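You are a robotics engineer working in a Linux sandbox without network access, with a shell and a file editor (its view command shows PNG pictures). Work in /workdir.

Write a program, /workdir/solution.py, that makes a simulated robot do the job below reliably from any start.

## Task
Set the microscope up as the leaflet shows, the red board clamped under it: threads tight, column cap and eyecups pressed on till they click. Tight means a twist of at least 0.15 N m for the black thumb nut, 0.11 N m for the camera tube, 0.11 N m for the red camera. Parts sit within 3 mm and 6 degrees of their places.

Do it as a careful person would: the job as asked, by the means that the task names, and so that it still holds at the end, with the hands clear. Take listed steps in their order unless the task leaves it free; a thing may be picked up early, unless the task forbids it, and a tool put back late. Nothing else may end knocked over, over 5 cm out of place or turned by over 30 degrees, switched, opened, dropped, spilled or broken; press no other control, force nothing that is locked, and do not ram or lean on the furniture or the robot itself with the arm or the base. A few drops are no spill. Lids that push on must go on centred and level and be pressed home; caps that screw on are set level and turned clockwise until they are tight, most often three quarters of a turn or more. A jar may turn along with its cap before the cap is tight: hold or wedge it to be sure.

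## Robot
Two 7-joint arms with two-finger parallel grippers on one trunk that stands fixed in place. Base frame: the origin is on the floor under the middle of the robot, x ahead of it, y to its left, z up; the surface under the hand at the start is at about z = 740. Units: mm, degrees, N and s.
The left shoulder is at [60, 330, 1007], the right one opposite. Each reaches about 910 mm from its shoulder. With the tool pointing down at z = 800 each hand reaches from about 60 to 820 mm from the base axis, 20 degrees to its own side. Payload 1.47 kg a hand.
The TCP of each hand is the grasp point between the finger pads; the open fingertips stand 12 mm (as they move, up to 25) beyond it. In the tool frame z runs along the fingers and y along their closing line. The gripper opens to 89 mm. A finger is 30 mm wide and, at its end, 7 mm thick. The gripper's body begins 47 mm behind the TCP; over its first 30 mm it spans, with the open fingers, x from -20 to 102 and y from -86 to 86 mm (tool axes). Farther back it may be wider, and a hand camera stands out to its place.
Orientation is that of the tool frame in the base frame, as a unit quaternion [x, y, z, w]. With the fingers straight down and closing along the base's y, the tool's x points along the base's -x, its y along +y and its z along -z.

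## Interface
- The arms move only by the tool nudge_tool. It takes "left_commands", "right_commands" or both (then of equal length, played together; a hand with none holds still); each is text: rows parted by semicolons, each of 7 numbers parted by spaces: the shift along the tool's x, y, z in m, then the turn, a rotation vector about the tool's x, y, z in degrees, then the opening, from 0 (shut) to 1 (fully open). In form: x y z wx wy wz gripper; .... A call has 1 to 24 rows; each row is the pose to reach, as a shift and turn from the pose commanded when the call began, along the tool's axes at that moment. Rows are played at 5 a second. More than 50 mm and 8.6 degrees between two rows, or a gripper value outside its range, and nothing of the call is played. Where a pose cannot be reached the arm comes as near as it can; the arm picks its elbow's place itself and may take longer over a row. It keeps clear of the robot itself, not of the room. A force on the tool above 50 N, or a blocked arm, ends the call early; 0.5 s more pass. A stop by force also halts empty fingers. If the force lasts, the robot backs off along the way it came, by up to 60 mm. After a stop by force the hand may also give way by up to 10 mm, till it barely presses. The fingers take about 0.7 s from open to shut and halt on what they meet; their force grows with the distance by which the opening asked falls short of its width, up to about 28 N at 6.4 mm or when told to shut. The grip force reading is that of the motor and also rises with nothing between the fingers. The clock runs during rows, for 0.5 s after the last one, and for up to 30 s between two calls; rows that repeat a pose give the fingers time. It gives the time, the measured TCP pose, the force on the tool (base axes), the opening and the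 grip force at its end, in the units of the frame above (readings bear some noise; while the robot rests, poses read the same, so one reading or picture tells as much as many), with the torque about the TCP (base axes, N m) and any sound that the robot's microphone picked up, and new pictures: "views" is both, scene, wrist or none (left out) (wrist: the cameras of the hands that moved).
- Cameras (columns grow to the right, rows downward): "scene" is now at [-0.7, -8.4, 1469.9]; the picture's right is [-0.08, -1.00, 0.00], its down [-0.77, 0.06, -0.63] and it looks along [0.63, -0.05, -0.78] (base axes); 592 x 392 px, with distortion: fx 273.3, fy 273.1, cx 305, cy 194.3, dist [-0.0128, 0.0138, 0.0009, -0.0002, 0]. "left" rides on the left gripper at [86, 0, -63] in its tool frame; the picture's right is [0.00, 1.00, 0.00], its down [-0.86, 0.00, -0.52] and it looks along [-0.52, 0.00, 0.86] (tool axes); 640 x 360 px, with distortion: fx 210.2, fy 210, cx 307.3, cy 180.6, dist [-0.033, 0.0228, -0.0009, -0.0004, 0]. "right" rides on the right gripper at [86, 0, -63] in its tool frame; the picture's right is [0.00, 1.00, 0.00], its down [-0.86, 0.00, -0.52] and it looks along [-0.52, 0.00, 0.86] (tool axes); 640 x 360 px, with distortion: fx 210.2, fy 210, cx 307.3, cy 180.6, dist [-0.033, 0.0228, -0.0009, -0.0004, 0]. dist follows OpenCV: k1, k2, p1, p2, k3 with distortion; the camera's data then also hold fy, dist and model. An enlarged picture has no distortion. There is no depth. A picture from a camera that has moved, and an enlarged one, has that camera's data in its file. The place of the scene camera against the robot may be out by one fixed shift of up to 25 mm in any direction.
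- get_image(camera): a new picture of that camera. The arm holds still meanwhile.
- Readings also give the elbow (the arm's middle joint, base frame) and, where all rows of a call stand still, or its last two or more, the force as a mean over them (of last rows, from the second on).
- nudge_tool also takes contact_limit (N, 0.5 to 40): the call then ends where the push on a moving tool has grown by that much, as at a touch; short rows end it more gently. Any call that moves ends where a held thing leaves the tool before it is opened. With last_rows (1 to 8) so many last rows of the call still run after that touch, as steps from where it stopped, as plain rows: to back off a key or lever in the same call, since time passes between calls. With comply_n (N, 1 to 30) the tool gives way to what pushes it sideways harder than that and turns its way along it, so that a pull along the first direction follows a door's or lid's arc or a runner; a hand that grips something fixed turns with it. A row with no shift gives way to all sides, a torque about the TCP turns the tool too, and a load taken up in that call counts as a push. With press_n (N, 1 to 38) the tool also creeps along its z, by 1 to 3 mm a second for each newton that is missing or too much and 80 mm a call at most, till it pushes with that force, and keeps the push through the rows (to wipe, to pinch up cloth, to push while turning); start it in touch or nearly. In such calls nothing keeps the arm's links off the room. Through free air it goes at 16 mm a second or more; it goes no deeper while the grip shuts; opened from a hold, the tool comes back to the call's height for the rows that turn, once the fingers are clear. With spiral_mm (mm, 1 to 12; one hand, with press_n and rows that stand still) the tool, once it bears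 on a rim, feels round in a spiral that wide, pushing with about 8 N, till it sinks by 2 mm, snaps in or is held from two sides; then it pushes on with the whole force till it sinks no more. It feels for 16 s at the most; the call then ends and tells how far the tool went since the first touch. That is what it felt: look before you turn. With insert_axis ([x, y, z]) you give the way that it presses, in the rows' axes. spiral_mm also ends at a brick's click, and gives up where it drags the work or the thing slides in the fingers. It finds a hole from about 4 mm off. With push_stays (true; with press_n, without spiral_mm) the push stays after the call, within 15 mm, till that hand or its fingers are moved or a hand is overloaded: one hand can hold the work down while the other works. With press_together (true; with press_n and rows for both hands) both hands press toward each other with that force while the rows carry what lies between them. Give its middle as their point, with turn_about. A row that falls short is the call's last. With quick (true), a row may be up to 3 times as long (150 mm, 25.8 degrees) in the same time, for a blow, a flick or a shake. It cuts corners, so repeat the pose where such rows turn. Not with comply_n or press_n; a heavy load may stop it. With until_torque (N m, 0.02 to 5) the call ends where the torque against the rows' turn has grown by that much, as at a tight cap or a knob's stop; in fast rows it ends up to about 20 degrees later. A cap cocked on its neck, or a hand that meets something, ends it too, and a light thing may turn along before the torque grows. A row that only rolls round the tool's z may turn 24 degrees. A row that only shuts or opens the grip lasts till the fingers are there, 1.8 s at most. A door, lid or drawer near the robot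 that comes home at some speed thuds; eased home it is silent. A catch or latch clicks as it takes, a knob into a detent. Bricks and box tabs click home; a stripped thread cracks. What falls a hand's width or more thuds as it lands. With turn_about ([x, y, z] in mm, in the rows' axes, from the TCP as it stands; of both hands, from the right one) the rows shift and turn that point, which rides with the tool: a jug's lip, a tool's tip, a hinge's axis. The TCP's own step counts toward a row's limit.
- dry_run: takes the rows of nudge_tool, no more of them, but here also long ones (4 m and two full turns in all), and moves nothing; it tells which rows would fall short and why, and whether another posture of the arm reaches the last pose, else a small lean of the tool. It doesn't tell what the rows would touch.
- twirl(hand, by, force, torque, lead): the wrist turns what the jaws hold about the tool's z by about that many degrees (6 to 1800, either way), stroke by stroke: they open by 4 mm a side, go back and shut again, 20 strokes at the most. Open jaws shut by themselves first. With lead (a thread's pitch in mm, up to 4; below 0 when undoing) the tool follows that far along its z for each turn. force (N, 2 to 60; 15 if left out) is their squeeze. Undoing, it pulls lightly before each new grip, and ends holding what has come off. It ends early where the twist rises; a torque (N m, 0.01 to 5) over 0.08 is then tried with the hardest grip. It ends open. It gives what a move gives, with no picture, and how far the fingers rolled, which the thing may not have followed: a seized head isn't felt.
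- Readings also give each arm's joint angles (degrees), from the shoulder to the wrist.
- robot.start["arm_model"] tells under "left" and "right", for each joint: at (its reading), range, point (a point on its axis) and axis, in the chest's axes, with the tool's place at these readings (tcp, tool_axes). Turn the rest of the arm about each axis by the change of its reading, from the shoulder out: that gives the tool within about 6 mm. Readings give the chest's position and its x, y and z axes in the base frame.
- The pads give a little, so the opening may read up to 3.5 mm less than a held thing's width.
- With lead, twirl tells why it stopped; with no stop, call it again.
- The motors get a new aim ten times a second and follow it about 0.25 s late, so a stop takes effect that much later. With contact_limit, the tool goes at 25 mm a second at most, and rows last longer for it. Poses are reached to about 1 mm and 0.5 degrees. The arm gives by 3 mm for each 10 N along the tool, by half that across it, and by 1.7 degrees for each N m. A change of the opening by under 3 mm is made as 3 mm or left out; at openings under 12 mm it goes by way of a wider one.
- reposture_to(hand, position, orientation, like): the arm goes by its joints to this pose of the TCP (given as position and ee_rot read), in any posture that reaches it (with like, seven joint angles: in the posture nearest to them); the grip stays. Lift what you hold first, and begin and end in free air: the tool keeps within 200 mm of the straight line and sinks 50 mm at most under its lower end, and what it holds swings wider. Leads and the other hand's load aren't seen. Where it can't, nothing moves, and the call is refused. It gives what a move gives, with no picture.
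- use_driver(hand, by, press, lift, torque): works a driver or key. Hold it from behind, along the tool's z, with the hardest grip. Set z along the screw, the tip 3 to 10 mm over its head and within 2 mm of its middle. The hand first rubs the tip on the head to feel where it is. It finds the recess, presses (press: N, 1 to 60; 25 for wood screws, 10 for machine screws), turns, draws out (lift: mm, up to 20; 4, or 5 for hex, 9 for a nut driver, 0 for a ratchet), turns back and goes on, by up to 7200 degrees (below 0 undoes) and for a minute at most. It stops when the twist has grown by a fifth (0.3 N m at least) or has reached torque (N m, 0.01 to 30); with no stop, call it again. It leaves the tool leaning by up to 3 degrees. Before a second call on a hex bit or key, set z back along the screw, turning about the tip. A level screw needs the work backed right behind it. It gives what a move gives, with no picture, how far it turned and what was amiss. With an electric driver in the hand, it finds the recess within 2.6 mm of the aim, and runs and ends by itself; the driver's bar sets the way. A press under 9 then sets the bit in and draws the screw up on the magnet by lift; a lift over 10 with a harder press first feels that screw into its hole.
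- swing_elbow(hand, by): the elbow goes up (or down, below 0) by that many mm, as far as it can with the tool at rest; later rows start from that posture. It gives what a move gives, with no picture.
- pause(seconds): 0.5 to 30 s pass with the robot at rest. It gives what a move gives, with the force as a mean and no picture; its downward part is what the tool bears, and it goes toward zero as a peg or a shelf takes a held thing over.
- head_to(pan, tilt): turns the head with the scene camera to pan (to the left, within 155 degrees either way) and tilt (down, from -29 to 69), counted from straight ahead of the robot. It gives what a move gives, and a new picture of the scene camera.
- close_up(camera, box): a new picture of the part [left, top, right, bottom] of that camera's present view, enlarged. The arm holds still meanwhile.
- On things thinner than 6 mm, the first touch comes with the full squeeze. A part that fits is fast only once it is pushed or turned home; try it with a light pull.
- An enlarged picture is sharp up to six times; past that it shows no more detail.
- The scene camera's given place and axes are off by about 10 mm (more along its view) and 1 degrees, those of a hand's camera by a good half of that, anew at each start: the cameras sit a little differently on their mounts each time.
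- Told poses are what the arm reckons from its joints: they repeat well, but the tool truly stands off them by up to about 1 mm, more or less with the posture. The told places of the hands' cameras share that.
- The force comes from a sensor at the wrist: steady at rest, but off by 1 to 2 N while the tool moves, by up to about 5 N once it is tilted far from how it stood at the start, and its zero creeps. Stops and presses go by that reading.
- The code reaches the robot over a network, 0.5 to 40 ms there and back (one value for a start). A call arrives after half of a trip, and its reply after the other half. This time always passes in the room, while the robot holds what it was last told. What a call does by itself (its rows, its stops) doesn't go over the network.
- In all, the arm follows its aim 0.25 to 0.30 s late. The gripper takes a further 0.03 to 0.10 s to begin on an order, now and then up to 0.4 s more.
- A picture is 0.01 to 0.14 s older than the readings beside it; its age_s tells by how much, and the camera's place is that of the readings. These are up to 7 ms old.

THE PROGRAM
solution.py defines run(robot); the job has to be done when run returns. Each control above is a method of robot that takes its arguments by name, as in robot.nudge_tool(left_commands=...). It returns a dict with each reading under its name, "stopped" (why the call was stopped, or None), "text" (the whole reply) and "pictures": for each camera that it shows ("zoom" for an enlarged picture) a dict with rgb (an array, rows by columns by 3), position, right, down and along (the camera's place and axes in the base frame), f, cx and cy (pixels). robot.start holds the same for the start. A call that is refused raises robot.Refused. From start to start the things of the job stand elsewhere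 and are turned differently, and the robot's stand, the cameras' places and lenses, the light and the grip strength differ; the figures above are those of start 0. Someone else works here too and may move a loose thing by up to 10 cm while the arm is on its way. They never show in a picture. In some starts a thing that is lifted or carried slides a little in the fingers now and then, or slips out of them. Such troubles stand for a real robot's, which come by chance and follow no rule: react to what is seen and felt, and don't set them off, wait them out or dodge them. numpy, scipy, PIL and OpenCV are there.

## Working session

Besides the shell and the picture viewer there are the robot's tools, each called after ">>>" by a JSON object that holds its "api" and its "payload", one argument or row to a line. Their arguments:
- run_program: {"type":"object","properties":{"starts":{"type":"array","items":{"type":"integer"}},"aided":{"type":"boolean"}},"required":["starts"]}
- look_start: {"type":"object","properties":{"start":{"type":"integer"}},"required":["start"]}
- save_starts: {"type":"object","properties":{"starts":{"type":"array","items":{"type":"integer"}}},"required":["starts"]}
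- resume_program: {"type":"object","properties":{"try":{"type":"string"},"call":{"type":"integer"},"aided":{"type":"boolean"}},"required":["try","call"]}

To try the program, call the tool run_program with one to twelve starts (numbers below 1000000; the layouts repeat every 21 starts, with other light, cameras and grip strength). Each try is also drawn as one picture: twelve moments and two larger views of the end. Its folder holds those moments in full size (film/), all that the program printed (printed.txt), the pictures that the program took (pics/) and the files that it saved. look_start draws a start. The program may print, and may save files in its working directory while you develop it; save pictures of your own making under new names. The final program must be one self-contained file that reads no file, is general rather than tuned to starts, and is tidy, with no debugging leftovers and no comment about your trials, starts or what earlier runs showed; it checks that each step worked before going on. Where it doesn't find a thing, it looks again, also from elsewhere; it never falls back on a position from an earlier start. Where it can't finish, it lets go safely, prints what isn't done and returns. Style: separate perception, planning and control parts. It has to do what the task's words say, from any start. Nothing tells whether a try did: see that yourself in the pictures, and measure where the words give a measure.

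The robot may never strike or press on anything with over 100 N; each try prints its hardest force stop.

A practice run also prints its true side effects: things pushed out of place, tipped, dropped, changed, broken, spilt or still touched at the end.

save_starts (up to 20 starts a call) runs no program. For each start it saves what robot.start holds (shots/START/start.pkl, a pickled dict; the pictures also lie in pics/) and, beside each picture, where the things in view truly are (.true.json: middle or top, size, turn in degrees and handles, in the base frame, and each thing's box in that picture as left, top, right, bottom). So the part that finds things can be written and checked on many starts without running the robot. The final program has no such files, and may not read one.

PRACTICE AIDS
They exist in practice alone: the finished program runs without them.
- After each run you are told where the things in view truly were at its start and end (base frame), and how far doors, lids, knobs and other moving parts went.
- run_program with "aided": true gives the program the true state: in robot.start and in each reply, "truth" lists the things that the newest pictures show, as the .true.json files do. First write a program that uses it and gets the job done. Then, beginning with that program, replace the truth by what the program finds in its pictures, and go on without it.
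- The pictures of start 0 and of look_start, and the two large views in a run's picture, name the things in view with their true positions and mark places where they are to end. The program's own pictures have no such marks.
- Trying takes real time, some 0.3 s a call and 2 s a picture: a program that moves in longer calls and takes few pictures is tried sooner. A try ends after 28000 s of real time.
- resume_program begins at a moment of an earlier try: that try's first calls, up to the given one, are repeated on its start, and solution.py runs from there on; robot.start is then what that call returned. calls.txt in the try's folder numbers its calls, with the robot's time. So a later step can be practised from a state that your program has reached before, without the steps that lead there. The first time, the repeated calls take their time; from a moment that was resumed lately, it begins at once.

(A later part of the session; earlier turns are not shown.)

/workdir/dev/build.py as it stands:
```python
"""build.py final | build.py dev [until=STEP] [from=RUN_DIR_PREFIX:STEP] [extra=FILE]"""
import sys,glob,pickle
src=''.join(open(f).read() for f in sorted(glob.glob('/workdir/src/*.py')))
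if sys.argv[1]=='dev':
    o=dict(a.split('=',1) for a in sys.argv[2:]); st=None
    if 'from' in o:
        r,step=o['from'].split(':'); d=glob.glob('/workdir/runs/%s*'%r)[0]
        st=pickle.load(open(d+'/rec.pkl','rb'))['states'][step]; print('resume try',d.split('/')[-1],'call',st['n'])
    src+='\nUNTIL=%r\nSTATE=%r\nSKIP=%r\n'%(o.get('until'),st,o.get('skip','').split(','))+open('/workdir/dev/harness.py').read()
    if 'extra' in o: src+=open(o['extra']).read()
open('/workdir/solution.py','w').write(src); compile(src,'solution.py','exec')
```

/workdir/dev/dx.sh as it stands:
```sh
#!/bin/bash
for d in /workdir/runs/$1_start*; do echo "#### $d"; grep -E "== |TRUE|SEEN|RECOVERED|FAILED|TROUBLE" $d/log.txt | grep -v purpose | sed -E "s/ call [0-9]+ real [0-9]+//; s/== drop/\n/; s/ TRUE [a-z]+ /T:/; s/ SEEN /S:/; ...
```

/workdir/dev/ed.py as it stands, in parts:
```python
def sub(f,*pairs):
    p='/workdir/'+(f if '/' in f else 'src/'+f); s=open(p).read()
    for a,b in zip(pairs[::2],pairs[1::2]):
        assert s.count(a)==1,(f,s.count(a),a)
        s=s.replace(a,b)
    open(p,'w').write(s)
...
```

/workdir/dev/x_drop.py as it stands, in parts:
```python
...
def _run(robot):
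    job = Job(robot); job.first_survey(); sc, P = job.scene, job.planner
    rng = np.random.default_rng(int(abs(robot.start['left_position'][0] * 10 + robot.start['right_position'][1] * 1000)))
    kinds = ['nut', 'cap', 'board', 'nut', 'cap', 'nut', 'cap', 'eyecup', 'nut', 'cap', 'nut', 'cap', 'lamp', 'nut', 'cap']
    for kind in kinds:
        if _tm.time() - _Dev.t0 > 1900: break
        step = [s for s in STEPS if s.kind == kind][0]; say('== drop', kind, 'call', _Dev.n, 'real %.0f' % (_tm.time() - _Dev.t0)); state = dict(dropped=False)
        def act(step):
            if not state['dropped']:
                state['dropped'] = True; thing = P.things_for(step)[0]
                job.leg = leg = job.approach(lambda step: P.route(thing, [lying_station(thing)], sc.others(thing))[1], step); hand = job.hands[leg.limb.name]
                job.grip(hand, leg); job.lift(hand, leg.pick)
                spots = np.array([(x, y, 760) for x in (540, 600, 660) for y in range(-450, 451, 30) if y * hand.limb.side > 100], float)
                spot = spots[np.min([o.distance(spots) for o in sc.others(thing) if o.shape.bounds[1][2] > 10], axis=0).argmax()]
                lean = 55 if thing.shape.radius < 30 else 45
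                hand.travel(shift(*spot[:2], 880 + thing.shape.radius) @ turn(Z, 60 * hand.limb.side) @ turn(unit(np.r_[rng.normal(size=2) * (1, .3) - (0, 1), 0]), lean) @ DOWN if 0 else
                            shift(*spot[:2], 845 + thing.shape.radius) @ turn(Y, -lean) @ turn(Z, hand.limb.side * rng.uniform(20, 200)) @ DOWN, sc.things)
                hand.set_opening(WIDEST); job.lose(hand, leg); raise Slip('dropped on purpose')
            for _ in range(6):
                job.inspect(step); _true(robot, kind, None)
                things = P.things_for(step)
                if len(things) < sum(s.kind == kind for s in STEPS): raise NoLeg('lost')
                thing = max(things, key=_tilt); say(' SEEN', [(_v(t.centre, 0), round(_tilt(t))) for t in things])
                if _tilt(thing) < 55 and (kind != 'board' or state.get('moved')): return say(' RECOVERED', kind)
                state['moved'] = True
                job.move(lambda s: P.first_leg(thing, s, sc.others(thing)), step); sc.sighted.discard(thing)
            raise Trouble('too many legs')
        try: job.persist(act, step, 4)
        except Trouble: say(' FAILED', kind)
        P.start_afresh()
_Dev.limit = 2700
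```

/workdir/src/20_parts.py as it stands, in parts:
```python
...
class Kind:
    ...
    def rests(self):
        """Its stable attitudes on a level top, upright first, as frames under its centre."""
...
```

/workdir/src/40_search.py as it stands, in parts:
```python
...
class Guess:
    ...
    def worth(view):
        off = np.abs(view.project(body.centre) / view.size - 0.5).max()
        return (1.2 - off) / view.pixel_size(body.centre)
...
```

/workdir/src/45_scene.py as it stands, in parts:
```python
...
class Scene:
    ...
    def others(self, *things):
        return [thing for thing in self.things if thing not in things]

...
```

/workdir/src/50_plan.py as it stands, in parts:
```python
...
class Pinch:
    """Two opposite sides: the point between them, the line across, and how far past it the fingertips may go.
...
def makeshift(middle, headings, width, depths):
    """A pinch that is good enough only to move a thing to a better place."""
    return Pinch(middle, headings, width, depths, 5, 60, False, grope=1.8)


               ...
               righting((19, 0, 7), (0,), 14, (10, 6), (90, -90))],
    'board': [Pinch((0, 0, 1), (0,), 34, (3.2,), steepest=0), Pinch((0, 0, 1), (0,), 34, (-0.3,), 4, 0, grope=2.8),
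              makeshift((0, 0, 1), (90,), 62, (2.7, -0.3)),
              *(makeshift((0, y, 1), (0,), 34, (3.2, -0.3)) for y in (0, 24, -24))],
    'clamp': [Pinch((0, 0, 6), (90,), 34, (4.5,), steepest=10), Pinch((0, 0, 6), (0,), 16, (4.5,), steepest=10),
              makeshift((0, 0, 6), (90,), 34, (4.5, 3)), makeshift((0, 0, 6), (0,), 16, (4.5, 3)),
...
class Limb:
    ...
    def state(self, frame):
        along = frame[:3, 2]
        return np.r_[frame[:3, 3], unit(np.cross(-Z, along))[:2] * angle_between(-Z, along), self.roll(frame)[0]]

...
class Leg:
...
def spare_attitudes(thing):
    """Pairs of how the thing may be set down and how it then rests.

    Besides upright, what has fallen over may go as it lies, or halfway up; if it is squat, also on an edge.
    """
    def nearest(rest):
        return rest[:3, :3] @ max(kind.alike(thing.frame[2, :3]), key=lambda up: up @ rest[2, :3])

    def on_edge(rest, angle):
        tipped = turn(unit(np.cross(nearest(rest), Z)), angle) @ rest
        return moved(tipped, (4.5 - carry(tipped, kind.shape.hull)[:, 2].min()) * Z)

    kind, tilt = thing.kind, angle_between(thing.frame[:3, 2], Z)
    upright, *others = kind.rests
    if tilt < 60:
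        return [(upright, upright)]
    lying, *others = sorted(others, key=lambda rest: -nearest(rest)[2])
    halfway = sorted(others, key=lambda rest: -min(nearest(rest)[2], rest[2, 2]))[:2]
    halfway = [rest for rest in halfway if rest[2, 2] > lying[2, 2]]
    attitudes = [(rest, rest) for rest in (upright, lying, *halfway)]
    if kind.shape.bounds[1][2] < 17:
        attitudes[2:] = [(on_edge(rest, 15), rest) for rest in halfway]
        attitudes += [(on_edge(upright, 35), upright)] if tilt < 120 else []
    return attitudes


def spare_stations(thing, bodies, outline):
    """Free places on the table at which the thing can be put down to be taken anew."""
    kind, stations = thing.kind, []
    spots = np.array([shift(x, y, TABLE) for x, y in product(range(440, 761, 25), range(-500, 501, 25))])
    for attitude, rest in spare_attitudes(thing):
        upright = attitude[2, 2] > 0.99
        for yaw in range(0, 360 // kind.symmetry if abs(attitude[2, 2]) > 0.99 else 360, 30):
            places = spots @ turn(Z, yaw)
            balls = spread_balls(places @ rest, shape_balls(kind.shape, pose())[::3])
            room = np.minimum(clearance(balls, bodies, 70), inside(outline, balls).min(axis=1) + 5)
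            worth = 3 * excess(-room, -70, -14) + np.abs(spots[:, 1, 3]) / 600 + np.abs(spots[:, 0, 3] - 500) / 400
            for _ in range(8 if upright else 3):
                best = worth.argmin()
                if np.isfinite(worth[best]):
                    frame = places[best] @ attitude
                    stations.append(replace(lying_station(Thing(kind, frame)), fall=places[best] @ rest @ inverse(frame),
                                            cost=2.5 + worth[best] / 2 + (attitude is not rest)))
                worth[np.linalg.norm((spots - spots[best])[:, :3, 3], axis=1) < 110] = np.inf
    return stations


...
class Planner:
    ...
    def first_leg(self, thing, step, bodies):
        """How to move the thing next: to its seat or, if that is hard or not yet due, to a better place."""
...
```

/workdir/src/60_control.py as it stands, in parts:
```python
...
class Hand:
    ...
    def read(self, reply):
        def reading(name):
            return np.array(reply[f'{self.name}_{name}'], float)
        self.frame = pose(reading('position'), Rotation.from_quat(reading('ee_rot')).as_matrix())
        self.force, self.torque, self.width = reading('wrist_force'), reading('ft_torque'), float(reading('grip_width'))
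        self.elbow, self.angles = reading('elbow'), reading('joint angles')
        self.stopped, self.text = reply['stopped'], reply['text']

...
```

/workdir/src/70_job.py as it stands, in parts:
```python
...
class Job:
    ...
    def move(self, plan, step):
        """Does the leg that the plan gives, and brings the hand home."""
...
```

```bash
cd /workdir/dev; cat > /tmp/e1.py <<'E'
from ed import *
sub('50_plan.py',
'''    """Pairs of how the thing may be set down and how it then rests.
''','''    """Rows of how the thing may be set down, how it then rests, and a cost for the risk that it doesn't.
''',
'''        return [(upright, upright)]
''','''        return [(upright, upright, 0)]
''',
'''    attitudes = [(rest, rest) for rest in (upright, lying, *halfway)]
''','''    attitudes = [(rest, rest, 0) for rest in (upright, lying, *halfway)]
''',
'''        attitudes[2:] = [(on_edge(rest, 15), rest) for rest in halfway]
        attitudes += [(on_edge(upright, 35), upright)] if tilt < 120 else []
''','''        attitudes[2:] = [(on_edge(rest, angle), rest, angle / 3) for rest in halfway for angle in (3, 15)]
        attitudes += [(on_edge(upright, 35), upright, 1)] if tilt < 120 else []
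''',
'''    for attitude, rest in spare_attitudes(thing):
''','''    for attitude, rest, risk in spare_attitudes(thing):
''',
'''cost=2.5 + worth[best] / 2 + (attitude is not rest)))''','''cost=2.5 + worth[best] / 2 + risk))''',
'''    'board': [Pinch((0, 0, 1), (0,), 34, (3.2,), steepest=0), Pinch((0, 0, 1), (0,), 34, (-0.3,), 4, 0, grope=2.8),
              makeshift((0, 0, 1), (90,), 62, (2.7, -0.3)),
              *(makeshift((0, y, 1), (0,), 34, (3.2, -0.3)) for y in (0, 24, -24))],
''','''    'board': [Pinch((0, 0, 1), (0,), 34, (3.2,), steepest=0), Pinch((0, 0, 1), (0,), 34, (-0.3,), 4, 0, grope=5),
              makeshift((0, 0, 1), (90,), 62, (2.7,)), Pinch((0, 0, 1), (90,), 62, (-0.3,), 6, 0, False, grope=5),
              *(makeshift((0, y, 1), (0,), 34, (3.2,)) for y in (0, 24, -24))],
''')
E
PYTHONPATH=. python3 /tmp/e1.py; sed -i "s/kinds = \[.*/kinds = ['board', 'cap', 'cap', 'board', 'cap', 'cap', 'board', 'cap']/; s/t0 > 1900/t0 > 700/; s/^_Dev.limit = 2700/_Dev.limit = 1200/" x_drop.py
python3 - <<'E'
s=open('/workdir/dev/x_drop.py').read()
s=s.replace("                state['moved'] = True\n                job.move(lambda s: P.first_leg(thing, s, sc.others(thing)), step); sc.sighted.discard(thing)","                job.move(lambda s: P.first_leg(thing, s, sc.others(thing)), step); sc.sighted.discard(thing); state['moved'] = True")
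open('/workdir/dev/x_drop.py','w').write(s)
E
python3 build.py dev extra=x_drop.py
```

```text
(no output)
```

>>> {"api": "run_program", "payload": {
  "starts": [17,5,18,4],
  "aided": true
}}

```text
start 17: the program ran to its end; ended at 769 s after 399 calls; force stops 0; side effects: none; picture: runs/027_start17/film.png
truly, at the start (base frame, mm): blue board holder middle [683.0, -212.0, 757.0], turned -41.0 degrees; red logic board middle [552.0, -145.0, 755.0], turned -90.0 degrees; toe clamp middle [552.0, -225.0, 757.0], turned -90.0 degrees; toe clamp middle [552.0, -292.0, 757.0], turned -90.0 degrees; height sleeve middle [839.0, 275.0, 795.0], turned -102.0 degrees; focus arm middle [762.0, 496.0, 770.0], turned 133.0 degrees; zoom body middle [668.0, 247.0, 794.0], turned -108.0 degrees; binocular head middle [452.0, 407.0, 785.0], turned 6.0 degrees; eyepiece middle [775.0, 320.0, 764.0], turned 175.0 degrees; eyepiece middle [596.0, 531.0, 764.0], turned -83.0 degrees; spot lamp middle [792.0, 12.0, 787.0], turned -148.0 degrees; spot lamp middle [799.0, -238.0, 787.0], turned -48.0 degrees; black thumb nut middle [500.0, 75.0, 746.0], turned 95.0 degrees; black thumb nut middle [596.0, -110.0, 747.0], turned -74.0 degrees; column cap middle [794.0, -375.0, 748.0], turned -62.0 degrees; rubber eyecup middle [462.0, -191.0, 753.0], turned 77.0 degrees
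truly, at the end (base frame, mm): blue board holder middle [683.0, -212.0, 757.0], turned -41.0 degrees; red logic board middle [464.0, 0.0, 742.0], turned -30.0 degrees; toe clamp middle [554.0, -229.0, 757.0], turned -90.0 degrees; toe clamp middle [568.0, -294.0, 750.0], turned -90.0 degrees; height sleeve middle [839.0, 275.0, 795.0], turned -102.0 degrees; focus arm middle [762.0, 496.0, 770.0], turned 133.0 degrees; zoom body middle [668.0, 247.0, 794.0], turned -108.0 degrees; binocular head middle [452.0, 407.0, 785.0], turned 6.0 degrees; eyepiece middle [775.0, 320.0, 764.0], turned 175.0 degrees; eyepiece middle [596.0, 531.0, 764.0], turned -83.0 degrees; spot lamp middle [792.0, 12.0, 787.0], turned -148.0 degrees; spot lamp middle [799.0, -238.0, 787.0], turned -48.0 degrees; black thumb nut middle [500.0, 75.0, 746.0], turned 95.0 degrees; black thumb nut middle [597.0, -112.0, 747.0], turned -72.0 degrees; column cap middle [468.0, 152.0, 748.0], turned 119.0 degrees; rubber eyecup middle [464.0, -194.0, 753.0], turned 77.0 degrees
48 board: dropped on purpose
96 board: it slipped out of the fingers
139 board: the fingers met something
179 board: the fingers did not get hold of it
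195 cap: dropped on purpose
246 cap: dropped on purpose
341 board: dropped on purpose
399 calls 399 placed 0 real 713s

start 5: the program ran to its end; ended at 808 s after 422 calls; force stops 0; side effects: ms cap on the floor; picture: runs/027_start5/film.png
truly, at the start (base frame, mm): blue board holder middle [725.0, -346.0, 757.0], turned 0.0 degrees; red logic board middle [552.0, -145.0, 755.0], turned -90.0 degrees; toe clamp middle [552.0, -225.0, 757.0], turned -90.0 degrees; toe clamp middle [552.0, -292.0, 757.0], turned -90.0 degrees; height sleeve middle [892.0, 304.0, 795.0], turned -135.0 degrees; focus arm middle [825.0, 484.0, 776.0], turned -122.0 degrees; zoom body middle [708.0, 327.0, 794.0], turned 105.0 degrees; binocular head middle [538.0, 270.0, 791.0], turned -18.0 degrees; eyepiece middle [411.0, 343.0, 764.0], turned 30.0 degrees; eyepiece middle [448.0, 455.0, 764.0], turned -108.0 degrees; spot lamp middle [664.0, -179.0, 787.0], turned 174.0 degrees; spot lamp middle [726.0, -268.0, 787.0], turned 81.0 degrees; black thumb nut middle [442.0, -358.0, 750.0], turned 27.0 degrees; black thumb nut middle [844.0, -24.0, 746.0], turned -34.0 degrees; column cap middle [416.0, -309.0, 748.0], turned 176.0 degrees; rubber eyecup middle [438.0, -19.0, 747.0], turned 168.0 degrees
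truly, at the end (base frame, mm): blue board holder middle [725.0, -346.0, 757.0], turned 0.0 degrees; red logic board middle [465.0, 100.0, 742.0], turned -90.0 degrees; toe clamp middle [552.0, -225.0, 757.0], turned -90.0 degrees; toe clamp middle [552.0, -292.0, 757.0], turned -90.0 degrees; height sleeve middle [892.0, 304.0, 795.0], turned -135.0 degrees; focus arm middle [825.0, 484.0, 776.0], turned -122.0 degrees; zoom body middle [708.0, 327.0, 794.0], turned 105.0 degrees; binocular head middle [538.0, 270.0, 791.0], turned -18.0 degrees; eyepiece middle [411.0, 343.0, 764.0], turned 30.0 degrees; eyepiece middle [448.0, 455.0, 764.0], turned -108.0 degrees; spot lamp middle [664.0, -179.0, 787.0], turned 173.0 degrees; spot lamp middle [726.0, -268.0, 787.0], turned 81.0 degrees; black thumb nut middle [442.0, -358.0, 750.0], turned 27.0 degrees; black thumb nut middle [844.0, -24.0, 746.0], turned -34.0 degrees; column cap middle [891.0, 1185.0, 8.0], turned 177.0 degrees; rubber eyecup middle [438.0, -19.0, 747.0], turned 168.0 degrees
48 board: dropped on purpose
122 cap: dropped on purpose
244 cap: dropped on purpose
286 cap: lost
317 cap: lost
352 cap: lost
364 board: dropped on purpose
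422 calls 422 placed 0 real 723s

start 18: the program ran to its end; ended at 1008 s after 508 calls; force stops 0; side effects: none; picture: runs/027_start18/film.png
truly, at the start (base frame, mm): blue board holder middle [656.0, -198.0, 757.0], turned -87.0 degrees; red logic board middle [551.0, -161.0, 755.0], turned -96.0 degrees; toe clamp middle [542.0, -240.0, 757.0], turned -96.0 degrees; toe clamp middle [535.0, -307.0, 757.0], turned -96.0 degrees; height sleeve middle [919.0, 167.0, 795.0], turned -149.0 degrees; focus arm middle [703.0, 452.0, 780.0], turned -90.0 degrees; zoom body middle [706.0, 337.0, 794.0], turned 15.0 degrees; binocular head middle [547.0, 322.0, 791.0], turned 11.0 degrees; eyepiece middle [487.0, 48.0, 764.0], turned 74.0 degrees; eyepiece middle [482.0, 436.0, 764.0], turned -99.0 degrees; spot lamp middle [808.0, -21.0, 787.0], turned -115.0 degrees; spot lamp middle [819.0, -300.0, 787.0], turned 24.0 degrees; black thumb nut middle [492.0, 123.0, 746.0], turned 79.0 degrees; black thumb nut middle [733.0, -167.0, 746.0], turned -179.0 degrees; column cap middle [474.0, -486.0, 748.0], turned 55.0 degrees; rubber eyecup middle [460.0, -166.0, 753.0], turned -121.0 degrees
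truly, at the end (base frame, mm): blue board holder middle [656.0, -198.0, 757.0], turned -87.0 degrees; red logic board middle [691.0, -351.0, 742.0], turned -31.0 degrees; toe clamp middle [542.0, -240.0, 757.0], turned -96.0 degrees; toe clamp middle [535.0, -307.0, 757.0], turned -96.0 degrees; height sleeve middle [919.0, 167.0, 795.0], turned -149.0 degrees; focus arm middle [703.0, 452.0, 780.0], turned -90.0 degrees; zoom body middle [706.0, 337.0, 794.0], turned 15.0 degrees; binocular head middle [547.0, 322.0, 791.0], turned 11.0 degrees; eyepiece middle [487.0, 48.0, 764.0], turned 74.0 degrees; eyepiece middle [482.0, 436.0, 764.0], turned -99.0 degrees; spot lamp middle [808.0, -21.0, 787.0], turned -115.0 degrees; spot lamp middle [819.0, -300.0, 787.0], turned 24.0 degrees; black thumb nut middle [492.0, 123.0, 746.0], turned 79.0 degrees; black thumb nut middle [733.0, -167.0, 746.0], turned -179.0 degrees; column cap middle [444.0, 175.0, 748.0], turned 90.0 degrees; rubber eyecup middle [460.0, -166.0, 753.0], turned -121.0 degrees
48 board: dropped on purpose
121 cap: it slipped out of the fingers
172 cap: dropped on purpose
247 cap: it slipped out of the fingers
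300 board: dropped on purpose
346 board: it slipped out of the fingers
418 cap: dropped on purpose
508 calls 508 placed 0 real 812s

start 4: the program ran to its end; ended at 905 s after 426 calls; force stops 0; side effects: ms cap on the floor; picture: runs/027_start4/film.png
truly, at the start (base frame, mm): blue board holder middle [829.0, -121.0, 757.0], turned 76.0 degrees; red logic board middle [552.0, -345.0, 755.0], turned -90.0 degrees; toe clamp middle [552.0, -425.0, 757.0], turned -90.0 degrees; toe clamp middle [552.0, -492.0, 757.0], turned -90.0 degrees; height sleeve middle [839.0, 51.0, 795.0], turned 84.0 degrees; focus arm middle [679.0, 296.0, 776.0], turned -70.0 degrees; zoom body middle [658.0, 96.0, 794.0], turned 144.0 degrees; binocular head middle [470.0, 234.0, 785.0], turned 5.0 degrees; eyepiece middle [530.0, 367.0, 764.0], turned -53.0 degrees; eyepiece middle [494.0, -143.0, 764.0], turned 101.0 degrees; spot lamp middle [630.0, -304.0, 787.0], turned -46.0 degrees; spot lamp middle [676.0, -464.0, 787.0], turned 81.0 degrees; black thumb nut middle [450.0, -648.0, 746.0], turned -46.0 degrees; black thumb nut middle [743.0, -295.0, 746.0], turned -150.0 degrees; column cap middle [744.0, -534.0, 748.0], turned 57.0 degrees; rubber eyecup middle [490.0, -513.0, 753.0], turned -69.0 degrees
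truly, at the end (base frame, mm): blue board holder middle [829.0, -121.0, 757.0], turned 76.0 degrees; red logic board middle [672.0, -281.0, 752.0], turned -126.0 degrees; toe clamp middle [552.0, -425.0, 757.0], turned -90.0 degrees; toe clamp middle [552.0, -492.0, 757.0], turned -90.0 degrees; height sleeve middle [839.0, 51.0, 795.0], turned 84.0 degrees; focus arm middle [679.0, 296.0, 776.0], turned -70.0 degrees; zoom body middle [658.0, 96.0, 794.0], turned 144.0 degrees; binocular head middle [470.0, 234.0, 785.0], turned 5.0 degrees; eyepiece middle [530.0, 367.0, 764.0], turned -53.0 degrees; eyepiece middle [494.0, -143.0, 764.0], turned 101.0 degrees; spot lamp middle [630.0, -304.0, 787.0], turned -46.0 degrees; spot lamp middle [676.0, -464.0, 787.0], turned 81.0 degrees; black thumb nut middle [450.0, -648.0, 746.0], turned -46.0 degrees; black thumb nut middle [743.0, -295.0, 746.0], turned -150.0 degrees; column cap middle [659.0, -137.0, 8.0], turned 19.0 degrees; rubber eyecup middle [490.0, -513.0, 753.0], turned -69.0 degrees
48 board: dropped on purpose
87 board: it is not found, or no hand can take it
122 board: it is not found, or no hand can take it
157 board: it is not found, or no hand can take it
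170 cap: dropped on purpose
315 cap: dropped on purpose
354 cap: lost
395 cap: lost
426 cap: lost
426 calls 426 placed 0 real 809s
```

```bash
cd /workdir/dev; W=600 ./dx.sh 027 "cap|board"; for r in ../runs/027_start*; do awk '/== drop board/{f=1} f{print} /RECOVERED board|FAILED board/{f=0}' $r/log.txt | grep -v "survey\|mounts\|repos" | grep -E "^ plan.*board|contact_limit': 6" -A2 | grep -E "^ plan|contact_limit': 6|w[0-9.]+ g2[0-9]" | sed -E 's/ T\([^)]*\)//; s/  #[0-9]+ t[0-9]+ nudge//; s/\{.contact_limit.: [0-9]*\}//; s/stops so far.*//' | cut -c1-100 | tr '\n' '|' | sed 's/| plan/\n plan/g' | grep -v "board [a-z]* w34 g0/[0-9.]* ([0-9]*,-[0-9]*,75"; echo; done | grep -v '^$' | cut -c1-300
```

```text
#### /workdir/runs/027_start17
| board|T:619,-354,742 t0|S:618 -354 742, 0|!it slipped out of the fingers|T:590,-321,748 t9|S:589 -322 748, 9|!the fingers met something|T:590,-321,748 t9|S:590 -322 748, 10|!the fingers did not get hold of it| FAILED board
 cap|T:655,-387,748 t0|S:654 -387 748, 0| RECOVERED cap
 cap|T:|S:691 -361 748, 180|T:465,-24,757 t90|S:465 -24 757, 90|T:468,152,748 t0|S:468 152 748, 0| RECOVERED cap
 board|T:623,-307,742 t180|S:621 -307 742, 0|T:464,0,742 t180|S:465 1 742, 0| RECOVERED board|

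#### /workdir/runs/027_start18
| board|T:713,-343,742 t180|S:713 -342 742, 0|T:565,-498,742 t180|S:564 -496 742, 0| RECOVERED board
 cap|!it slipped out of the fingers|T:479,-476,748 t0|S:479 -475 748, 0| RECOVERED cap
 cap|T:|S:794 -187 748, 180|T:|S:440 -476 748, 180|!it slipped out of the fingers|T:591,-302,748 t0|S:591 -302 748, 0| RECOVERED cap
 board|T:672,-380,742 t180|S:671 -379 742, 0|!it slipped out of the fingers|T:502,-459,742 t180|S:502 -458 742, 0|T:690,-350,742 t180|S:689 -349 742, 0| RECOVERED board
 cap|T:677,-386,750 t172|S:677 -385 751, 170|T:490,-473,757 t90|S:490 -473 757, 90|T:444,175,748 t0|S:445 174 748, 0| RECOVERED cap|

#### /workdir/runs/027_start4
| board|T:672,-281,752 t160|S:671 -282 751, 160|!it is not found, or no hand can take it|T:672,-281,752 t160|S:671 -282 751, 160|!it is not found, or no hand can take it|T:672,-281,752 t160|S:671 -282 751, 160, 400 -537 774, 80|!it is not found, or no hand can take it| FAILED board
 cap|T:792,-316,757 t90|S:791 -315 757, 90|T:463,-44,748 t180|S:463 -45 748, 180|T:500,-242,748 t180|S:502 -245 753, 161|T:441,-201,757 t90|S:441 -202 757, 90|T:462,-48,748 t0|S:462 -48 748, 0| RECOVERED cap
 cap|T:659,-137,8 t180|!lost|T:659,-137,8 t180|!lost|T:659,-137,8 t180|!lost| FAILED cap|

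#### /workdir/runs/027_start5
| board|T:664,-227,742 t180|S:664 -227 742, 0|T:465,101,742 t180|S:468 99 742, 0| RECOVERED board
 cap|T:656,-258,748 t180|S:656 -258 748, 180|T:465,-475,748 t180|S:466 -475 748, 180|T:439,200,757 t90|S:440 198 757, 90|T:565,450,748 t0|S:565 449 748, 0| RECOVERED cap
 cap|T:891,1185,8 t180|!lost|T:891,1185,8 t180|!lost|T:891,1185,8 t180|!lost| FAILED cap
 board|T:570,464,742 t180|S:571 465 742, 0|T:465,100,742 t180|S:467 99 742, 0| RECOVERED board|

 r12 p(552.8 -145.8 775.7) F(0.2 -0.1 0.3) w48.3 g0  | r1 p(552.9 -145.7 775.7) F(0.2 -0.5 0.3) w34.0 g28  | r8 p(552.1 -145.7 815.6) F(0.1 -0.4 0.0) w34.0 g28  
 plan 1.0s board right w34 g0/4.0 (618,-354,740 l0 r177 o48)>(464,0,740 l0 r69 o48)| r16 p(618.6 -354.7 763.4) F(0.0 -0.3 0.7) w48.3 g0  stopped in row 16 (right hand): TOUCH| r1 p(618.5 -355.0 765.2) F(0.4 0.5 3.7) w34.0 g28  | r9 p(617.6 -354.3 805.8) F(0.0 0.2 -0.1) w34.0 g28  
 plan 1.0s board right w34 g0/4.0 (588,-321,745 l9 r164 o48)>(464,0,740 l0 r69 o48)| r16 p(595.8 -321.5 774.9) F(0.7 -0.3 1.2) w48.8 g0  stopped in row 13 (right hand): TOUCH
 plan 1.0s board right w34 g0/5.6 (589,-321,745 l9 r-15 o41)>(464,0,740 l0 r250 o48)| r16 p(601.9 -319.1 767.3) F(-0.8 -1.2 3.7) w48.1 g0  | r1 p(603.6 -313.8 775.9) F(-2.1 4.8 17.5) w14.7 g28  | r16 p(609.6 -333.9 766.5) F(0.0 -0.6 0.8) w48.3 g0  stopped in row 16 (right hand): TOUCH| r1 p(610.3 -3
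 plan 0.9s board right w34 g0/4.0 (620,-306,740 l0 r46 o48)>(464,0,740 l0 r69 o48)| r16 p(624.1 -307.9 763.2) F(-1.1 -1.1 4.3) w48.8 g1  | r1 p(624.9 -307.3 764.8) F(-0.2 -2.0 7.5) w34.0 g26  | r9 p(623.8 -307.9 803.8) F(0.3 -0.8 0.6) w34.0 g27  |
 r12 p(551.3 -161.4 775.4) F(-0.4 -0.2 -0.1) w48.0 g0  | r1 p(551.3 -161.4 775.5) F(-0.2 0.0 -0.3) w34.0 g28  | r9 p(551.4 -161.5 815.8) F(0.1 0.1 -0.4) w34.0 g28  
 plan 1.0s board right w34 g0/4.0 (712,-342,740 l0 r50 o48)>(565,-500,740 l0 r221 o48)| r16 p(712.1 -341.4 766.3) F(-0.3 0.1 -0.3) w48.8 g0  | r1 p(712.2 -341.3 766.2) F(-0.1 -0.1 -0.2) w34.0 g28  | r10 p(712.8 -341.9 812.1) F(-0.1 0.2 -0.6) w34.0 g28  | r16 p(564.5 -496.2 762.9) F(-1.3 0.4 3.7) w48
 plan 1.1s board right w34 g0/4.0 (671,-379,740 l0 r129 o48)>(490,-499,740 l0 r68 o48)| r16 p(671.4 -381.4 762.8) F(-1.4 -0.7 3.9) w48.8 g1  | r1 p(672.0 -380.8 764.7) F(-0.9 0.3 6.6) w34.0 g27  | r9 p(671.2 -381.7 805.2) F(-0.3 -0.5 -0.5) w34.0 g27  
 plan 1.0s board right w34 g0/4.0 (501,-457,740 l0 r98 o48)>(690,-350,740 l0 r208 o48)| r16 p(502.6 -460.5 763.2) F(-0.3 0.1 0.2) w48.8 g0  stopped in row 16 (right hand): TOUCH| r1 p(503.1 -460.3 764.9) F(-1.2 -0.4 4.5) w34.0 g28  | r9 p(502.8 -459.8 805.6) F(-0.4 0.3 0.1) w34.0 g28  |
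 r12 p(552.5 -345.8 775.8) F(0.0 0.2 0.0) w48.5 g0  | r1 p(552.1 -345.3 775.7) F(-0.1 0.0 -0.2) w34.0 g27  | r8 p(552.2 -345.0 815.2) F(0.0 0.0 -0.2) w34.0 g28  
 plan 1.7s board None
 plan 1.6s board None
 plan 1.6s board None
 plan 1.6s board None
 plan 1.6s board None
 plan 1.6s board None
 plan 1.6s board None
 plan 1.6s board None
 plan 1.6s board None|
 r12 p(552.3 -144.9 775.8) F(0.1 -0.1 0.2) w47.6 g0  | r1 p(552.2 -144.9 775.9) F(-0.2 -0.1 0.2) w34.0 g28  | r8 p(552.3 -145.1 815.4) F(-0.1 -0.1 -0.1) w34.0 g28  
 plan 1.2s board right w34 g0/5.6 (663,-226,740 l0 r62 o48)>(465,100,740 l0 r136 o48)| r16 p(670.7 -235.2 763.3) F(-1.8 -0.6 4.1) w48.8 g0  | r1 p(670.8 -235.1 764.9) F(-2.6 -1.1 7.0) w34.0 g28  | r9 p(669.4 -235.7 803.7) F(-0.1 0.0 -0.1) w34.0 g28  | l16 p(464.8 101.8 763.0) F(-1.6 0.0 5.1) w48.8 g
 plan 1.0s board left w34 g0/4.0 (570,465,740 l0 r11 o48)>(465,100,740 l0 r119 o48)| l16 p(571.1 464.1 763.1) F(-2.0 -0.5 4.2) w48.1 g1  | l1 p(571.8 463.8 764.9) F(-0.7 -0.1 7.9) w34.0 g28  | l9 p(570.4 463.7 803.6) F(-0.2 -0.3 0.2) w34.0 g28  |
```

```bash
cd /workdir/dev; ls -d ../runs/02[234]_* | xargs -n1 basename | tr '\n' ' '; python3 build.py dev; cat harness.py | cut -c1-220 | sed -n 1,140p; df -h /workdir | tail -1
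```

```text
022_start3 023_start3 024_start0 024_start1 024_start10 024_start12 024_start13 024_start14 024_start15 024_start16 024_start2 024_start4 024_start5 024_start8 

# ---------------- development harness (not part of the final program) ----------------
import pickle as _pk, base64 as _b64, time as _tm, traceback as _tb, zlib as _z
np.set_printoptions(precision=1, suppress=True, linewidth=200)
class _Dev:
    limit = 6600; n = 0; replies = []; states = {}; shots = []; f = None; t0 = _tm.time(); job = None; npic = 0; quiet = False; hush = False
def say(*a):
    if _Dev.f: _print(*a, file=_Dev.f, flush=True)
def _v(a, k=1): return '(' + ' '.join('%.*f' % (k, x) for x in a) + ')'
class _Rec:
    def __init__(s, robot): s.robot = robot; s.start = robot.start; s.Refused = robot.Refused
    def __getattr__(s, name):
        def call(**k):
            _Dev.n += 1
            try: r = getattr(s.robot, name)(**k)
            except s.Refused as e:
                _Dev.replies.append((name, k, str(e))); say('  #%d REFUSED' % _Dev.n, name, e); raise
            q = dict(r); q['pictures'] = {c: {a: b for a, b in p.items() if a != 'rgb'} for c, p in r.get('pictures', {}).items()}
            _Dev.replies.append((name, k, q))
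            if name == 'close_up':
                _Dev.npic += 1; r['pictures']['zoom']['index'] = _Dev.npic - 1
            h = k.get('hand') or ('left' if 'left_commands' in k else 'right' if 'right_commands' in k else None)
            if h and h + '_position' in r and not _Dev.hush:
                extra = [l for l in r['text'].split('\n') if l and not l.startswith(('left_', 'right_', 'time', 'chest', 'head pan')) and 'joints allow' not in l and ('hardest press' not in l or l != getattr(_Dev, 'hard'
                opts = {a: b for a, b in k.items() if not a.endswith('commands') and a not in ('hand', 'position', 'orientation', 'like', 'insert_axis')}
                say('  #%d t%.0f %s %s%s p%s F%s T%s w%.1f g%.0f %s %s' % (_Dev.n, r['time'], name[:5], h[0], k.get(h + '_commands', '').count(';') + 1, _v(r[h + '_position']), _v(r[h + '_wrist_force']), _v(r[h + '_ft_to
            return r
        return call
def _state(job):
    sc = job.scene
    return dict(n=_Dev.n, npic=_Dev.npic, things=[(t.kind.name, t.frame.tolist()) for t in sc.things], placed={k: sc.things.index(t) for k, t in sc.placed.items()}, outline=sc.outline.tolist(),
                hands=[dict(mount=h.camera.mount.tolist(), colour=h.camera.table_colour.tolist(), aim=h.aim.tolist(), opening=h.opening, offset=h.camera.offset.tolist(), focal=h.camera.focal, middle=h.camera.middle.tolis
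def _restore(job, st):
    sc = job.scene; sc.things = [Thing(KINDS[n], np.array(f)) for n, f in st['things']]; sc.placed = {k: sc.things[i] for k, i in st['placed'].items()}; sc.outline = np.array(st['outline'])
    for h, d in zip(job.hands.values(), st['hands']):
        h.camera.mount[:] = d['mount']; h.camera.table_colour = np.array(d['colour']); h.aim = np.array(d['aim']); h.opening = d['opening']; h.camera.offset = np.array(d['offset']); h.camera.focal = d['focal']; h.camera.
    _Dev.n = st['n']; job.surveys = st.get('surveys', 1)
_vinit = View.__init__
def _vi(s, picture, *a):
    _vinit(s, picture, *a); s.index = picture.get('index'); s.meta = ({**{k: v for k, v in picture.items() if k != 'rgb'}, 'position': s.told[:3, 3]}, a[1])
View.__init__ = _vi
_fit = fit_edges
def fit_edges(*a, **k):
    _Dev.q = _fit(*a, **k); _Dev.qs.append(_Dev.q); return _Dev.q
_Dev.qs = []
def _shot(tag, views, things, prior=None):
    for v in views: _Dev.shots.append(dict(tag=tag, n=_Dev.n, index=v.index, meta=v.meta, mount=v.mount.copy(), colour=v.camera.table_colour, prior=prior, things=[(t.kind.name, t.frame.copy()) for t in things], others=[(
def _wrap(cls, name):
    def deco(f):
        if not hasattr(cls, name): return
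        old = getattr(cls, name)
        def new(*a, **k):
            _Dev.qs = []; return f(old, *a, **k)
        setattr(cls, name, new)
    return deco
def _qs(): return 'q' + _v(_Dev.qs[-9:], 2)
@_wrap(Scene, 'refit')
def _(old, s, thing, views):
    f = thing.frame.copy(); r = old(s, thing, views); _shot('lie ' + thing.kind.name, views[-1:], [thing], (f, len(views)))
    say(' refit', thing.kind.name, r, _v(thing.centre), 'tilt %.1f' % angle_between(thing.frame[:3, 2], Z), 'd', _v(thing.centre - carry(f, thing.shape.centre)), 'a%.1f' % thing.kind.apart(f, thing.frame)[1], _qs(), 'sho
@_wrap(Scene, 'refit_held')
def _(old, s, thing, view):
    f = thing.frame.copy(); r = old(s, thing, view); _shot('held ' + thing.kind.name, [view], [thing], f)
    say(' held', r, _v(twist_of(inverse(view.tool) @ thing.frame @ inverse(f) @ view.tool)), _qs(), 'shot', len(_Dev.shots) - 1); return r
@_wrap(Scene, 'refit_stand')
def _(old, s, views):
    r = old(s, views); _shot('stand', views, list(s.placed.values()))
    say(' stand', r, 'base', _v(twist_of(s.placed['base'].frame)), _qs(), 'shot', len(_Dev.shots) - 1); return r
@_wrap(Scene, 'refit_placed')
def _(old, s, things, views, play):
    thing = things[0]; f = thing.frame.copy(); r = old(s, things, views, play); _shot('placed', views[-1:] if play[0] > 2 else views[:1], things, f)
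    say(' placed', thing.kind.name, _v(twist_of(inverse(f) @ thing.frame)), _qs(), 'shot', len(_Dev.shots) - 1); return r
_ti = Trouble.__init__
def _tinit(s, *a): _ti(s, *a); say(' !! TROUBLE', *a); 0
Trouble.__init__ = _tinit
_print = print
def print(*a): _print(_Dev.n, *a)
_Dev.step = ''
@_wrap(Scene, 'find_loose')
def _(old, s, kinds, views):
    t = _tm.time(); r = old(s, kinds, views); _shot('survey', views, s.things)
    say(' survey %.0fs' % (_tm.time() - t), r, len(s.things), '; '.join('%s%s t%.0f' % (t.kind.name, _v(t.centre, 0), angle_between(t.frame[:3, 2], Z)) for t in s.things if t not in s.placed.values()), 'shot', len(_Dev.s
    say(' mounts', [_v(twist_of(h.camera.mount), 2) for h in _Dev.job.hands.values()]); return r
def _desc(l):
    def v(x):
        s = l.limb.state(x.tool); return '(%d,%d,%d l%d r%d o%d)' % (*x.frame[:3, 3], np.hypot(*s[3:5]), l.limb.roll(x.tool)[1], x.opening)
    return '%s w%d g%d/%.1f %s>%s' % (l.limb.name, l.grasp.width, angle_between(l.grasp.tool[:3, 2], -Z), l.grasp.cost, v(l.pick), v(l.put))
@_wrap(Planner, 'first_leg')
def _(old, s, thing, *a, **k):
    t = _tm.time(); r = old(s, thing, *a, **k); say(' plan %.1fs' % (_tm.time() - t), thing.kind.name, r and _desc(r)); return r
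_lower = lower
def lower(*a):
    r = _lower(*a); say(' lower left %.1f' % r); return r
_insert = insert
def insert(hand, target, axis, *a):
    r = _insert(hand, target, axis, *a); say(' insert', r, _v(hand.frame[:3, 3] - target[:3, 3])); return r
@_wrap(Screwing, 'run')
def _(old, s, *a):
    _Dev.hush = True; s.log = []; n = _Dev.n; z = s.start.copy()
    r = None
    try: r = old(s, *a); return r
    finally:
        _Dev.hush = False; say(' screw', r and round(r, 3), 'idle', _v(np.mean(s.idles[-5:] or [[0]], axis=0), 2), 'calls %d-%d' % (n, _Dev.n), 'strokes', len(s.log), 'angle %.0f' % s.angle, 'went', _v(carry(inverse(z), 
@_wrap(Screwing, 'regrip')
def _(old, s):
    s.log.append(_v(s.hand.force - s.free, 0)); return old(s)
@_wrap(Job, 'check')
def _(old, s, hand, thing, step):
    def rel(): seat = s.seat_of(step); return _v(twist_of(inverse(seat) @ thing.kind.nearest(thing.frame, seat)))
    felt = rel()
    try: return old(s, hand, thing, step)
    finally: say(' check', 'felt', felt, 'seen', rel(), 'at', _v(thing.centre))
@_wrap(Job, 'do')
def _(old, s, step):
    if step.name in s.scene.placed: return True
    _Dev.step = step.name; _Dev.states.setdefault(step.name + '2' * (step.name in _Dev.states), _state(s)); say('== %s  call %d  real %.0fs' % (step.name, _Dev.n, _tm.time() - _Dev.t0))
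    if step.name == UNTIL: raise SystemExit
    try: return old(s, step)
    finally: _truth(s)
def _truth(job):
    robot = job.hands['left'].robot
    if 'truth' not in robot.start: return
    T = robot.get_image(camera='scene')['truth']; T = T['things'] if isinstance(T, dict) else T; b = job.scene.placed['base'].frame
    say(' TRUTH', '; '.join('%s %g,%g,%g y%g t%g' % (t['name'].split()[-1], *t['centre'], t.get('yaw', 0), t.get('tilt', 0)) for t in T if abs(t['centre'][0] - b[0, 3] - 20) < 115 and abs(t['centre'][1] - b[1, 3]) < 115)
@_wrap(Job, '__init__')
def _(old, s, robot):
    old(s, robot); _Dev.job = s
@_wrap(Job, 'first_survey')
def _(old, s):
    return _restore(s, STATE) if STATE else old(s)
_run = run
def run(robot):
    if not _Dev.f: _Dev.f = open('log.txt', 'w')
    import faulthandler, signal
    faulthandler.dump_traceback_later(_Dev.limit + 300, exit=True, file=_Dev.f)
    def _late(*a): say('WATCHDOG', ''.join(_tb.format_stack()[-8:])); raise SystemExit
    with suppress(Exception): signal.signal(signal.SIGALRM, _late); signal.alarm(_Dev.limit)
    rec = _Rec(robot); start = dict(robot.start)
    if STATE: start['pictures'] = {n: dict(f=210, cx=320, cy=180, position=np.zeros(3)) for n in ('left', 'right')}; rec.start = start
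/dev/vda        252G  5.9G   76G   8% /
```

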